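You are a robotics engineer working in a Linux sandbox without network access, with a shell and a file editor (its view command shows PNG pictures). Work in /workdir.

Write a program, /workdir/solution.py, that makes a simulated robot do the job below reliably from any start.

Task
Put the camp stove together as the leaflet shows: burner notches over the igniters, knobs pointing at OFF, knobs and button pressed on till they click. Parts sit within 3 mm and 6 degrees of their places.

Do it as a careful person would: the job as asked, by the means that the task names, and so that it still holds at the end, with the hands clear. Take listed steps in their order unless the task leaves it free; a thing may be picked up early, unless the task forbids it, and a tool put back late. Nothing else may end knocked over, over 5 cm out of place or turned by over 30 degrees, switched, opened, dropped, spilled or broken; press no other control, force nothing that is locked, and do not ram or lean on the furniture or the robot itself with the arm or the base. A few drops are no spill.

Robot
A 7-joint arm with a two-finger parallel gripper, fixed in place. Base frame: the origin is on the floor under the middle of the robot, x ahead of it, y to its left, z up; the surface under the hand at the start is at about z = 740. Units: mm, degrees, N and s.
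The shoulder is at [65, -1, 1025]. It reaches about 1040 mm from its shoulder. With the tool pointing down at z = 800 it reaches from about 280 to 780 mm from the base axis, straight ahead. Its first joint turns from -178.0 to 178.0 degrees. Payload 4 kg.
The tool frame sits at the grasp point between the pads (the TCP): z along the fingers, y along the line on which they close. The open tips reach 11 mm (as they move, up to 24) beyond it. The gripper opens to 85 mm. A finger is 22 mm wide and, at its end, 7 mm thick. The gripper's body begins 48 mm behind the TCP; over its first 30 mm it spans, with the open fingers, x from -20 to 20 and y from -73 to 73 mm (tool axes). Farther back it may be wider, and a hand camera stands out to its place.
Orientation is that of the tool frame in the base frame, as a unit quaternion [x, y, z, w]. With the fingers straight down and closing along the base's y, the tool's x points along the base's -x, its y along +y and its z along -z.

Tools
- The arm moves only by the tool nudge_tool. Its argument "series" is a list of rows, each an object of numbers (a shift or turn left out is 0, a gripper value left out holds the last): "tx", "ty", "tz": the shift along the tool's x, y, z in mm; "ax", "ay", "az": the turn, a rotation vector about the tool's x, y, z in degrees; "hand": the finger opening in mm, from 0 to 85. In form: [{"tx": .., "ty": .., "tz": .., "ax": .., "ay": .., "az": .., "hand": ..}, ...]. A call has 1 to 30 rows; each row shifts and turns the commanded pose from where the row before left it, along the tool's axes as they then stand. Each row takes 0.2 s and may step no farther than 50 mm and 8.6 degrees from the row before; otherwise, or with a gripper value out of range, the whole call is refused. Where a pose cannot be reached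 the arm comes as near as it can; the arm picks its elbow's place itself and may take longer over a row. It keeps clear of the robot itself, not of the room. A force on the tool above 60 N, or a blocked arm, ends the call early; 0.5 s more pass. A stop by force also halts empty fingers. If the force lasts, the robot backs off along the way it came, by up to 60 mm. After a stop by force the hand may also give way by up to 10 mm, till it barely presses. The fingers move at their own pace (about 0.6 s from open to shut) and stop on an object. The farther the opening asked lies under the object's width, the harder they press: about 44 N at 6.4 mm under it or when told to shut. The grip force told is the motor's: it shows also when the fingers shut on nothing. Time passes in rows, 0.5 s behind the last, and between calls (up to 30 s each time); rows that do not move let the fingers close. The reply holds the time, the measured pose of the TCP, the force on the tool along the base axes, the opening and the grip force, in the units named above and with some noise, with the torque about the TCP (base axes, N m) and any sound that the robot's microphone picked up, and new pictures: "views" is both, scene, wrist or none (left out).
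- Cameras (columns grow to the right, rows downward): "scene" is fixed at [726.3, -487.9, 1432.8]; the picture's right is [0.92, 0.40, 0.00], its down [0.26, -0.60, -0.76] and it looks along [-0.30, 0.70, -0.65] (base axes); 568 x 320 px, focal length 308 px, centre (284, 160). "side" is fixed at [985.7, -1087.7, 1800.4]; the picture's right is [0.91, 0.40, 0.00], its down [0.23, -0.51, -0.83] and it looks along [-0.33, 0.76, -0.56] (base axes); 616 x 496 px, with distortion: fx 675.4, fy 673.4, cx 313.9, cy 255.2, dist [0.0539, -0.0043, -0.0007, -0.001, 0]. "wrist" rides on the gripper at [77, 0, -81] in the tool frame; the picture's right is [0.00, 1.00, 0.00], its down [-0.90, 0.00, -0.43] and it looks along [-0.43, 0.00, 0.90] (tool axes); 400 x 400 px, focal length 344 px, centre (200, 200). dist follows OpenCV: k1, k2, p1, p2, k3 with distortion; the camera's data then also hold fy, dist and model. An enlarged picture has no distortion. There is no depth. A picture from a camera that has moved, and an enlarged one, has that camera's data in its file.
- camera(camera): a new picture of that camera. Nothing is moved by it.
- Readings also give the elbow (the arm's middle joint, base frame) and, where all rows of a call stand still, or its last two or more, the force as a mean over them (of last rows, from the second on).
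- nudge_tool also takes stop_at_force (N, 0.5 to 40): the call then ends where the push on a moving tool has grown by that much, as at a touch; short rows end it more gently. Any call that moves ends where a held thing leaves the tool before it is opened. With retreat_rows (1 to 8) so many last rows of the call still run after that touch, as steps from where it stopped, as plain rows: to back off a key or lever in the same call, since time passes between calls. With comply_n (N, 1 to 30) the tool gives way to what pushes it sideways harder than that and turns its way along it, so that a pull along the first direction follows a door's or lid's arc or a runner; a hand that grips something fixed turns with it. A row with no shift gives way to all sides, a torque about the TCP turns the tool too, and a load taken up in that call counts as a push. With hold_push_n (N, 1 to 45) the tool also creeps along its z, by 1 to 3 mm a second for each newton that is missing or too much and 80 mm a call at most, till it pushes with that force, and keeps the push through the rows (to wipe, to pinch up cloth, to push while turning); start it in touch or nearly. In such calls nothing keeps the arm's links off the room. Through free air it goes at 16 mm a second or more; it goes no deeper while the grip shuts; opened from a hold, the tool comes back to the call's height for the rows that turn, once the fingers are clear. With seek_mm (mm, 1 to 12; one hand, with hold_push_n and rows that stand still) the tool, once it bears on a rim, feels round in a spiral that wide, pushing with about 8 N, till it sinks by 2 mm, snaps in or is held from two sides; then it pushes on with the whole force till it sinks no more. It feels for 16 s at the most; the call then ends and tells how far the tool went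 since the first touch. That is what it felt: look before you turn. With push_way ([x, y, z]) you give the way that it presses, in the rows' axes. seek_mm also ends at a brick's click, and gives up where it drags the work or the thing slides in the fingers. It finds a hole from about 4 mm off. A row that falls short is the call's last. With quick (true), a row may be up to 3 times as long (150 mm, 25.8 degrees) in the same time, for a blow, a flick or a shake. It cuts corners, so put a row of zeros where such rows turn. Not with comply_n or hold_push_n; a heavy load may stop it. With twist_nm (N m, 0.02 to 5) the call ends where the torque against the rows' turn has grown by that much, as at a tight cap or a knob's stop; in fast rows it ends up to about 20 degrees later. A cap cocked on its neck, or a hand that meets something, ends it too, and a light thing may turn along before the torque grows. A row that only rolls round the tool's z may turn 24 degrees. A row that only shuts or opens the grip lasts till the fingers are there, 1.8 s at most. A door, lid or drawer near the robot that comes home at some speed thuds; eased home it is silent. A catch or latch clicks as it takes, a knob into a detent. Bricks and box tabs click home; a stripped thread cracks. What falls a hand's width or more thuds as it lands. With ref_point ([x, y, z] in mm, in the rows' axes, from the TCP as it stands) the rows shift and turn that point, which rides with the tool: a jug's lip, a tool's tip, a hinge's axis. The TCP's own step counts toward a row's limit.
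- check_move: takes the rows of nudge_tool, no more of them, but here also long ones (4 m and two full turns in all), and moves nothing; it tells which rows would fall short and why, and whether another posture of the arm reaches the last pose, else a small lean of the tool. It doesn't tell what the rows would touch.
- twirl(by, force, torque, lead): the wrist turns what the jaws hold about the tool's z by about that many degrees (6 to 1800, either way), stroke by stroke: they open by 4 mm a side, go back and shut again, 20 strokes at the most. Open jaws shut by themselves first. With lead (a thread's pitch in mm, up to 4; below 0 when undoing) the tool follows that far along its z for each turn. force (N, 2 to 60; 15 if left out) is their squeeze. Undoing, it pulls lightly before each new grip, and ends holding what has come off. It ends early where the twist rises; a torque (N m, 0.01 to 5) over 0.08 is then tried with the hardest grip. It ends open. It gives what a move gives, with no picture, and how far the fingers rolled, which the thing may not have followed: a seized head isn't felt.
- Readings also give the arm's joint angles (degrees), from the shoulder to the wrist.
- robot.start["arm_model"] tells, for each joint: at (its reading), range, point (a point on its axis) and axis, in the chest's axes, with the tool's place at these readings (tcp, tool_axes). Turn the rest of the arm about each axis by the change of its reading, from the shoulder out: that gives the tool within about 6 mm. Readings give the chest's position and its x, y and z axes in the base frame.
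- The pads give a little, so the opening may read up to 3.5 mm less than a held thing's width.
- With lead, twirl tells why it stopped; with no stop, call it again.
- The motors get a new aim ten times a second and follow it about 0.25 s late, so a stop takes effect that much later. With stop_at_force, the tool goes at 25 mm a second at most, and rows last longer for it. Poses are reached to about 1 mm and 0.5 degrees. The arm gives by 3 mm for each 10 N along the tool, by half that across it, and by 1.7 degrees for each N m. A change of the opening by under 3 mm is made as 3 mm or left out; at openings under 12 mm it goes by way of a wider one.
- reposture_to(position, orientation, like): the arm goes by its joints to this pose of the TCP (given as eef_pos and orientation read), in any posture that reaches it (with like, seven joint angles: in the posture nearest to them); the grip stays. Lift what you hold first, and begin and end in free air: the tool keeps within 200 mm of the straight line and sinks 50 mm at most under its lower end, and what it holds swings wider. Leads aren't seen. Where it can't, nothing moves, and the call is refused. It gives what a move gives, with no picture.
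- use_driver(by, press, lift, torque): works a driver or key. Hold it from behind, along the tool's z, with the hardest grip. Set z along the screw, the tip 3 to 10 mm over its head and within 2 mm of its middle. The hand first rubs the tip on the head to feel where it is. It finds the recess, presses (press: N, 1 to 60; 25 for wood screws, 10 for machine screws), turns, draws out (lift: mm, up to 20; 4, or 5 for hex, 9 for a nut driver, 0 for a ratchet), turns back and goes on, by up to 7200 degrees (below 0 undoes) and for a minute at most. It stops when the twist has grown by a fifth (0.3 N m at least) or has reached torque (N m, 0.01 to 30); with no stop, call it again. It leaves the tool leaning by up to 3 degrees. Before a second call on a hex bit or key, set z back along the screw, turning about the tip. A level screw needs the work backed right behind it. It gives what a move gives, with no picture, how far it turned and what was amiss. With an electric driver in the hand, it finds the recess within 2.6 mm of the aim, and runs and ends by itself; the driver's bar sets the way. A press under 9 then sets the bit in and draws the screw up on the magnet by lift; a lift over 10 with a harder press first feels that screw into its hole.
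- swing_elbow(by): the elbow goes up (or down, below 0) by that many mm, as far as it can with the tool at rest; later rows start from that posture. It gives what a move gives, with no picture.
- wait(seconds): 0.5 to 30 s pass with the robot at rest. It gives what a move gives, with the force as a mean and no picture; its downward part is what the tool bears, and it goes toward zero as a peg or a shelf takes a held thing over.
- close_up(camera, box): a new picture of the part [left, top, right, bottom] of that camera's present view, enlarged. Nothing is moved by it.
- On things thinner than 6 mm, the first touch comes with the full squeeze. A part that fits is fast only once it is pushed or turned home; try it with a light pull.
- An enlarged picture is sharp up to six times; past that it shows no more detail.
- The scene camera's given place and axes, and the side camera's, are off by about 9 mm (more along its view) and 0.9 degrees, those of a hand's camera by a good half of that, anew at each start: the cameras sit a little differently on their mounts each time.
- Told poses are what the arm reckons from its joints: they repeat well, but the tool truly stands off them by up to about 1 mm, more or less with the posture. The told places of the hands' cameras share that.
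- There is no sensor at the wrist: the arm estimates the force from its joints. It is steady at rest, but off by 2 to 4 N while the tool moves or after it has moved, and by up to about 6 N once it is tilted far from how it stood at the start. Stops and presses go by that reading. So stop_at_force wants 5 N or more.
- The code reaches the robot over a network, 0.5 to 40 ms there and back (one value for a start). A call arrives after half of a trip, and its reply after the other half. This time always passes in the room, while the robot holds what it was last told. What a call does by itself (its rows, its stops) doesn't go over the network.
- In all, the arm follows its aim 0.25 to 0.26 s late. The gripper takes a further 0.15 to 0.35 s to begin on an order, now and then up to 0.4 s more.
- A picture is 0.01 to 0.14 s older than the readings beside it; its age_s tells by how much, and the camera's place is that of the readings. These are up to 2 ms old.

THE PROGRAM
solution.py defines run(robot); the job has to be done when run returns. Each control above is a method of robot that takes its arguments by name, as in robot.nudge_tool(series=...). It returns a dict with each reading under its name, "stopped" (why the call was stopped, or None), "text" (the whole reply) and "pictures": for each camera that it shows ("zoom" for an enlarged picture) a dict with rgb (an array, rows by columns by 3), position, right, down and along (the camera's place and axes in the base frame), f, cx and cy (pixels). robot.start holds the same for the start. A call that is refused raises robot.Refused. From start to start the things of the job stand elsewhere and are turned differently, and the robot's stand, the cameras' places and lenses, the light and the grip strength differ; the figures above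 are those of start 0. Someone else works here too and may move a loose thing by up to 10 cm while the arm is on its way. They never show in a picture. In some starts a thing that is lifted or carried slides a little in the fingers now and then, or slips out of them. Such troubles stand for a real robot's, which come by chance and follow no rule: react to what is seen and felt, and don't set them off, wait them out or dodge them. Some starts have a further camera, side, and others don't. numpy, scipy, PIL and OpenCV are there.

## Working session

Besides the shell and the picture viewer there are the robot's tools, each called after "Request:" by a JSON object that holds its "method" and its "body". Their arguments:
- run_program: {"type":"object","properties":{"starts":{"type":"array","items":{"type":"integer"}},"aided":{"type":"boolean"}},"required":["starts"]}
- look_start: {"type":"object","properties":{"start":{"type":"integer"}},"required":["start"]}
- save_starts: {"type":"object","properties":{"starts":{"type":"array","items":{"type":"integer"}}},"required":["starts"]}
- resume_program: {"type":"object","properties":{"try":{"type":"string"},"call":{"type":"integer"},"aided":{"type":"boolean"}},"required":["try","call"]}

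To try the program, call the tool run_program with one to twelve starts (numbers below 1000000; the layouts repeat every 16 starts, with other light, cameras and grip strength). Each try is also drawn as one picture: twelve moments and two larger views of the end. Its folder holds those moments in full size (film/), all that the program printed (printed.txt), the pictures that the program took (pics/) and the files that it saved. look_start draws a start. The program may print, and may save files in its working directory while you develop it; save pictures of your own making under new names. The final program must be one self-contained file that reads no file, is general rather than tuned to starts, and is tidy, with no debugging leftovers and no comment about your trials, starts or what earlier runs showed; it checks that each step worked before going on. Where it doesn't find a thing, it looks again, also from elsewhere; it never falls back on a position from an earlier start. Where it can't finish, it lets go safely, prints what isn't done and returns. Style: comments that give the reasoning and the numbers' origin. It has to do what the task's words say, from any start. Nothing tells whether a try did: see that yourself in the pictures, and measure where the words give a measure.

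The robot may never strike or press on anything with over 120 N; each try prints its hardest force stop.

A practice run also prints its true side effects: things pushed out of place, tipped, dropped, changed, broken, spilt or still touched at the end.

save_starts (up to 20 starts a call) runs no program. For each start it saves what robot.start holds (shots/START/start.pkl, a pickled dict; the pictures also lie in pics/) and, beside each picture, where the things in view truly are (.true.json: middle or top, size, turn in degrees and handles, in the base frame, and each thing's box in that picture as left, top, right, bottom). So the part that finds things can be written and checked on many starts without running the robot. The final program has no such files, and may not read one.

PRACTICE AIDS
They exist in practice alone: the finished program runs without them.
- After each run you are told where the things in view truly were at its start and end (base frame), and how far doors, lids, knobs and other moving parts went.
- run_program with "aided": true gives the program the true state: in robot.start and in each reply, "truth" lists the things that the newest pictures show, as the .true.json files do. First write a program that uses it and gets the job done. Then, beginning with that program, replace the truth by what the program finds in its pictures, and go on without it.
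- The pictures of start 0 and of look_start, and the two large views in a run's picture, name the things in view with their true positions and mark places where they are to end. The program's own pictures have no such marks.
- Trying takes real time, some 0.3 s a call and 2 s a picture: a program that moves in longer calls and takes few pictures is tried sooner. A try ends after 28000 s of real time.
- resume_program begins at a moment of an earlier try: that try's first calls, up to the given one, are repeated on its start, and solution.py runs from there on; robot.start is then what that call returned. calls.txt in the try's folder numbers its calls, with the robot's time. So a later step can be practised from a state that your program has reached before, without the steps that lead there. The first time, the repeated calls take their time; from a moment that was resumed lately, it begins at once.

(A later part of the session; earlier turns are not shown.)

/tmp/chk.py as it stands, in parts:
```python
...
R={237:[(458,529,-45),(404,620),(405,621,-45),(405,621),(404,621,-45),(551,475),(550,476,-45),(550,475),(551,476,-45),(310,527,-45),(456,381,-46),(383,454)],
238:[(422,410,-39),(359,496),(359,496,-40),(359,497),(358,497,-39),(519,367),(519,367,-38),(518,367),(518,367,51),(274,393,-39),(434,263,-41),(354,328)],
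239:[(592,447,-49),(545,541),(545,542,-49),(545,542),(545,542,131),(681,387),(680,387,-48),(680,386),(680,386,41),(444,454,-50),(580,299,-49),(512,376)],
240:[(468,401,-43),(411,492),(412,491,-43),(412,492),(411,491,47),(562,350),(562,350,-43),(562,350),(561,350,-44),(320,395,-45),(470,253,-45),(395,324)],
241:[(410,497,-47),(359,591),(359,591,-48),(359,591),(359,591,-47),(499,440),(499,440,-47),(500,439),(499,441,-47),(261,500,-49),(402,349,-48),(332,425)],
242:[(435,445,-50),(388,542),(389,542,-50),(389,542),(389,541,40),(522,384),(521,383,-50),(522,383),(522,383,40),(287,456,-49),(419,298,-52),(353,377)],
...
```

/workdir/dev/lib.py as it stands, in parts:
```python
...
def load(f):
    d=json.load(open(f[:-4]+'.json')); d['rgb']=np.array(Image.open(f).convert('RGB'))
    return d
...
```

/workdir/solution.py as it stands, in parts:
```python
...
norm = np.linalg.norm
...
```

View /workdir/runs/048_start247/film.png

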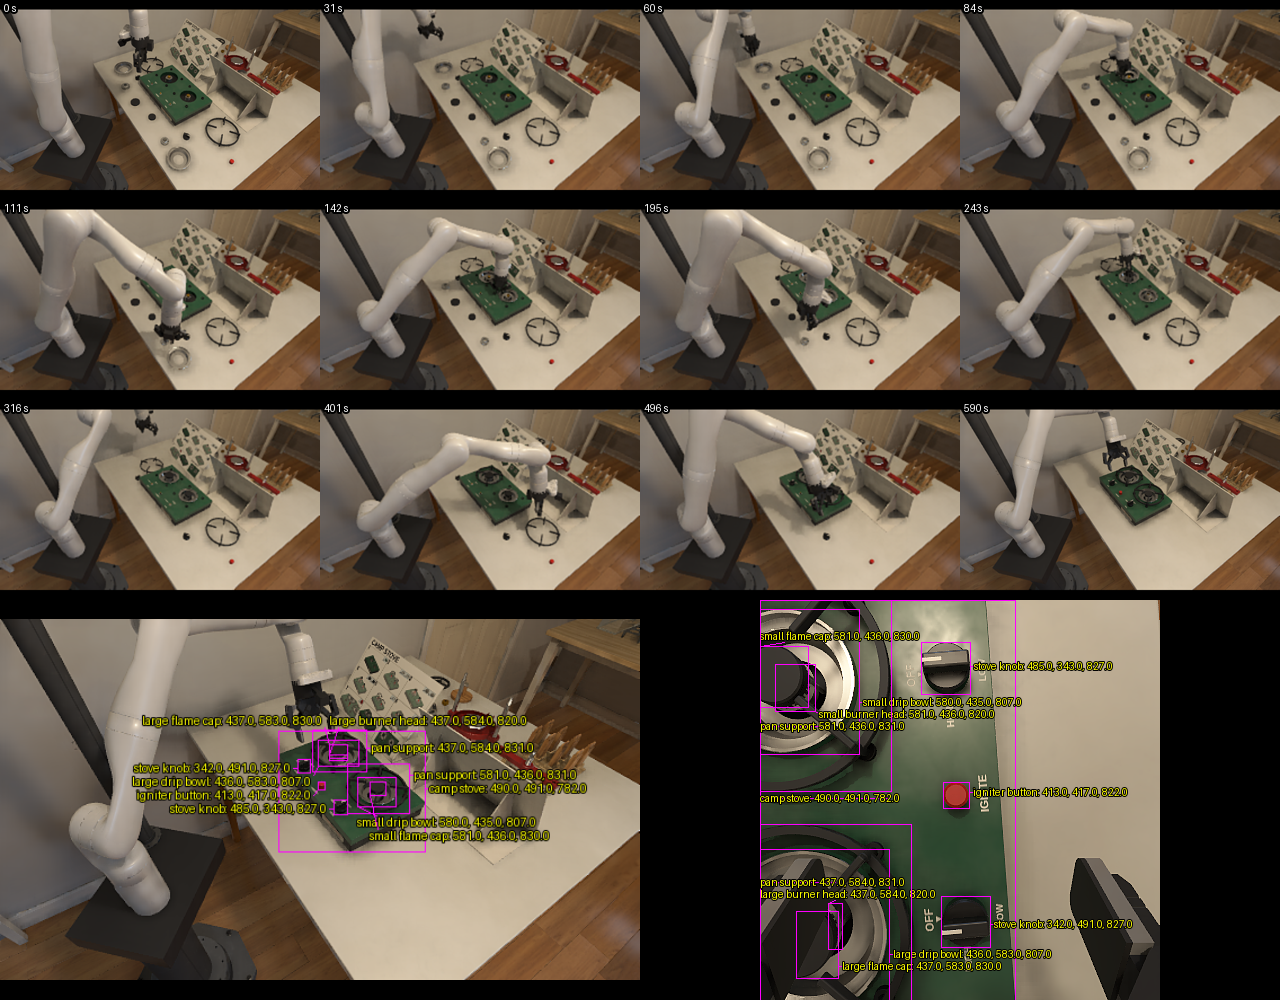

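View /workdir/runs/048_start241/film.png

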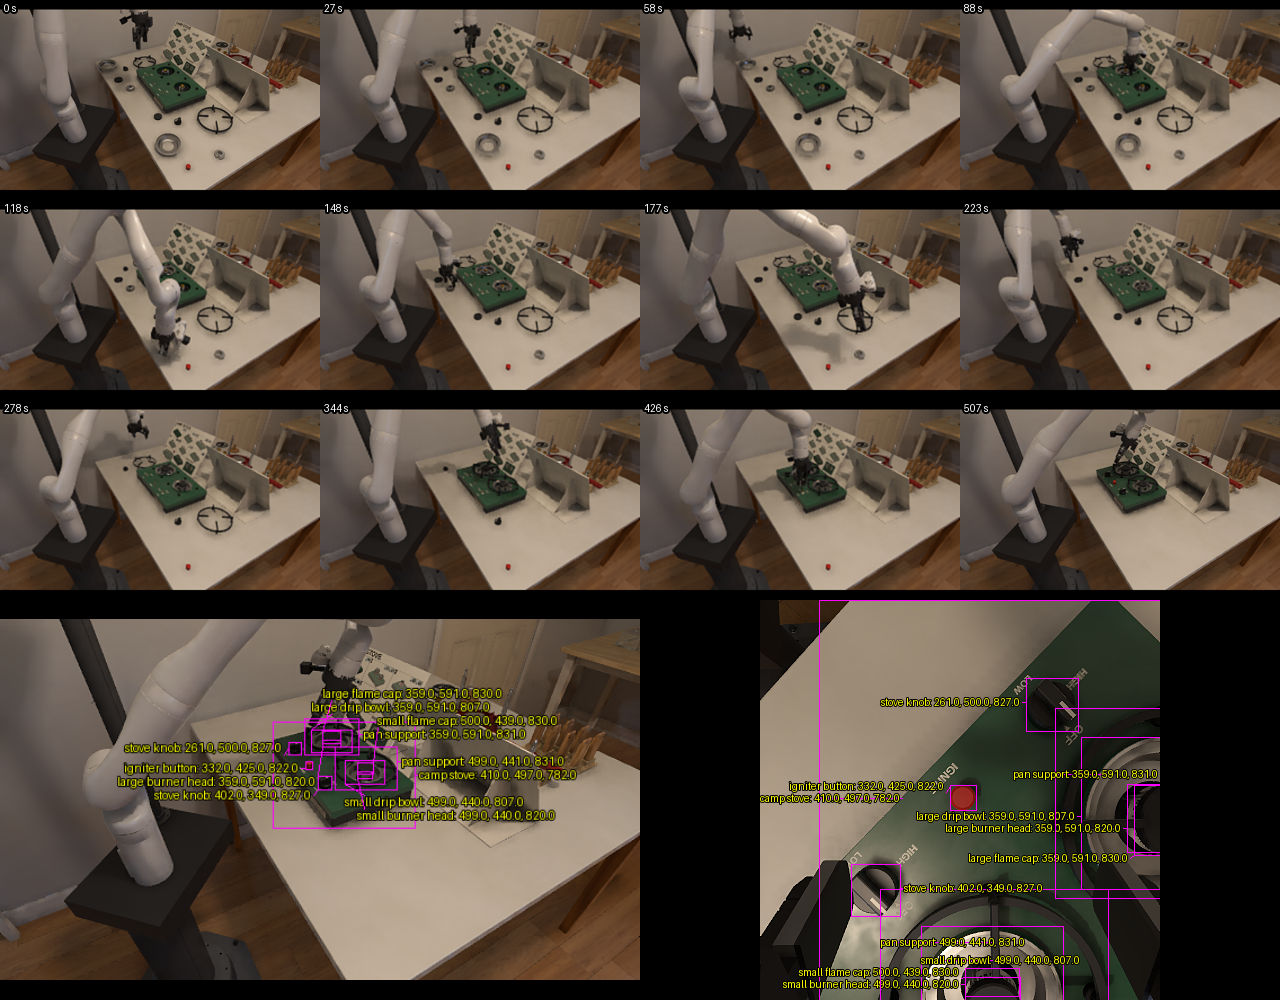

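View /workdir/runs/048_start237/film.png

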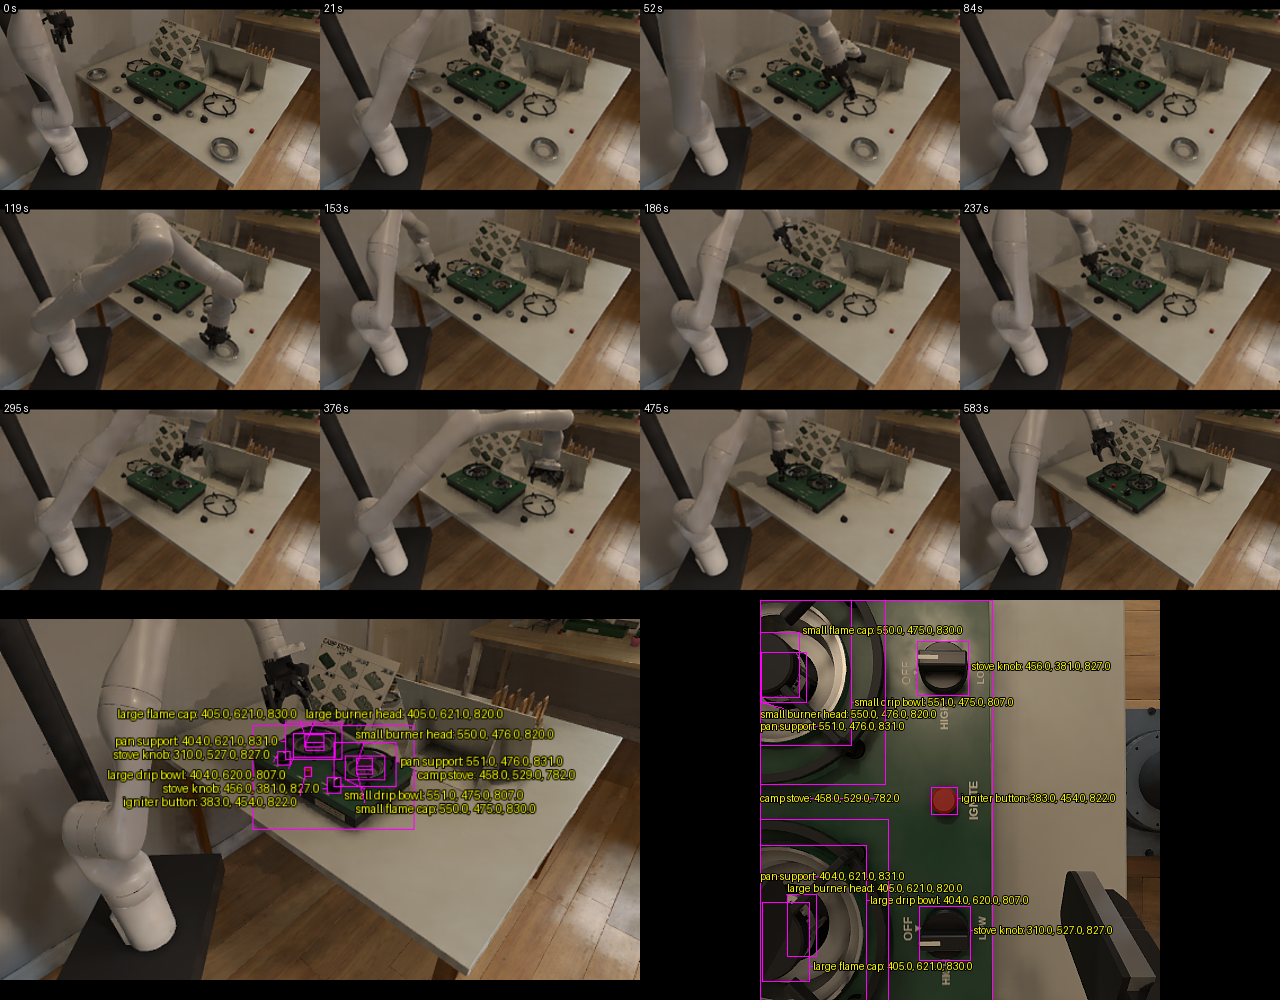

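```bash
cd /workdir && cat >> /tmp/chk.py <<'E'
print()
D=[]
for k,r in R.items():
    x,y,a=r[0]; c,sn=np.cos(np.radians(a)),np.sin(np.radians(a)); row=[]
    for p in r[1:]:
        d=np.array([c*(p[0]-x)+sn*(p[1]-y),-sn*(p[0]-x)+c*(p[1]-y)])
        row.append(min((d-q for q in seats),key=np.linalg.norm))
    D.append(row)
D=np.array(D); print('mean offset per part\n',D.mean(0).round(1)); m=D.mean((0,1)); print('common',m)
print('worst about the common offset',np.linalg.norm(D-m,axis=2).max(1).round(1))
E
python /tmp/chk.py | tail -16; grep -n -i -E "inlet|nozzle|STOVE_(SIZE|HALF|TOP)|def stove" solution.py | head -20; sed -n '/def stove_shape/,/^def /p' solution.py; python - <<'E'
import json,glob
f=sorted(glob.glob('/workdir/shots/0/pics/*scene*.true.json')+glob.glob('/workdir/shots/0/*scene*.true.json'))[0]
j=json.load(open(f))
j=j if isinstance(j,list) else j.get('things',j)
for t in (j if isinstance(j,list) else j.values()):
    if 'camp' in str(t): print(t)
E
```

```text
248 worst mm 10.1 worst deg 1.0

mean offset per part
 [[-0.5 -8.7]
 [-0.2 -8.2]
 [-0.3 -8.2]
 [-0.3 -8.3]
 [-0.2 -8. ]
 [-0.1 -7.9]
 [-0.  -8.2]
 [-0.3 -8.2]
 [-0.2 -8.4]
 [-0.1 -8.5]
 [-0.1 -8.5]]
common [-0.2201201  -8.29224423]
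worst about the common offset [1.6 1.4 1.5 1.7 1.1 1.3 1.  1.6 1.5 1.3 1.7 1.9]
206:STOVE_HALF = np.array([210.0, 135.0])
207:STOVE_TOP, WELL_FLOOR = 70.0, 50.0
215:def stove_shape():
218:    shape.rectangle(-STOVE_HALF[0], STOVE_HALF[0], STOVE_HALF[1], STOVE_TOP, spacing=7)
219:    shape.box((*-STOVE_HALF, 0), (*STOVE_HALF, WELL_FLOOR))
220:    shape.box((-7, 135, 20), (7, 152, 50))  # gas inlet
224:        shape.box((x0, y0, 0), (x1, y1, STOVE_TOP))
226:        shape.tube(well, 88, 0, STOVE_TOP, burner)
227:        shape.tube(0, pedestal, 0, STOVE_TOP, burner)
228:        shape.circle(well, STOVE_TOP, at=burner)
229:        shape.circle(pedestal, STOVE_TOP, at=burner, count=48)
232:        shape.tube(0, 10.0, STOVE_TOP, 79.4, burner)
240:            shape.circle(8.45, STOVE_TOP, FACING, at=socket, count=24)
242:            shape.tube(4.75, 8.45, STOVE_TOP, 77.0, socket)
421:                grips=grips_at(rim - 1.25, ALL_ROUND, (-90, 90)), seat_z=STOVE_TOP - 16.5, lead=28)
432:                grips=grips, seat_z=STOVE_TOP, lead=11.3)
439:                grips=grips_at(0, ALL_ROUND, [0]), seat_z=STOVE_TOP + 14, lead=6)
451:               grips=grips_at(48, DIAGONALS, (0, 180)), seat_z=STOVE_TOP, lead=7)
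707:    plan, points, _ = picture.from_above(greenness, centre, half, z + STOVE_TOP, cell)
712:        beyond = (np.abs(patch @ level(yaw=yaw)[:2, :2]) - STOVE_HALF).max(2)
def stove_shape():
    """A box with two wells, in each a pedestal with jet and igniter, and three stems."""
    shape = Shape(3.0)
    shape.rectangle(-STOVE_HALF[0], STOVE_HALF[0], STOVE_HALF[1], STOVE_TOP, spacing=7)
    shape.box((*-STOVE_HALF, 0), (*STOVE_HALF, WELL_FLOOR))
    shape.box((-7, 135, 20), (7, 152, 50))  # gas inlet
    # The top leaves a square free round each burner, which a tube narrows to the well.
    for x0, y0, x1, y1 in ((-210, -135, 210, -25), (-210, 95, 210, 135), (-210, -26, -163, 96),
                           (-43, -26, 43, 96), (163, -26, 210, 96)):
        shape.box((x0, y0, 0), (x1, y1, STOVE_TOP))
    for burner, well, pedestal in ((LARGE, 60.1, 22.0), (SMALL, 50.1, 15.0)):
        shape.tube(well, 88, 0, STOVE_TOP, burner)
        shape.tube(0, pedestal, 0, STOVE_TOP, burner)
        shape.circle(well, STOVE_TOP, at=burner)
        shape.circle(pedestal, STOVE_TOP, at=burner, count=48)
        shape.circle(8.25, 81.3, at=burner, count=24)  # the jet and its chamfer
        shape.circle(10.0, 79.4, at=burner, count=24)
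        shape.tube(0, 10.0, STOVE_TOP, 79.4, burner)
        shape.tube(0, 8.25, 79.0, 81.3, burner)
        igniter = (burner[0], burner[1] - pedestal - 4)
        shape.circle(2.25, 77.3, at=igniter, count=8)
        shape.tube(0, 2.25, 0, 77.3, igniter)
        for yaw in DIAGONALS:
            socket = burner + level(yaw=yaw)[:2, 0] * LEG_RADIUS
            shape.circle(8.45, 77.0, at=socket, count=24)
            shape.circle(8.45, STOVE_TOP, FACING, at=socket, count=24)
            shape.circle(4.75, 77.0, at=socket)
            shape.tube(4.75, 8.45, STOVE_TOP, 77.0, socket)
    for stem in (LEFT_STEM, MIDDLE_STEM, RIGHT_STEM):
        shape.circle(7.85, STEM_FOOT, at=stem, count=36)
        shape.circle(2.3, STEM_TOP, at=stem, count=12)
        shape.circle(3.5, STEM_FOOT, FACING, at=stem)
        shape.tube(0, 3.5, STEM_FOOT, STEM_TOP - 1.2, stem)
    return shape


def bowl_shape(rim, hole):
{'name': 'camp stove', 'centre': [468.0, 401.0, 782.0], 'size': [420.0, 287.0, 83.0], 'yaw': -43.0, 'tilt': 0, 'foot_top_z': [740.0, 823.0], 'box': [265, 95, 388, 189]}
```

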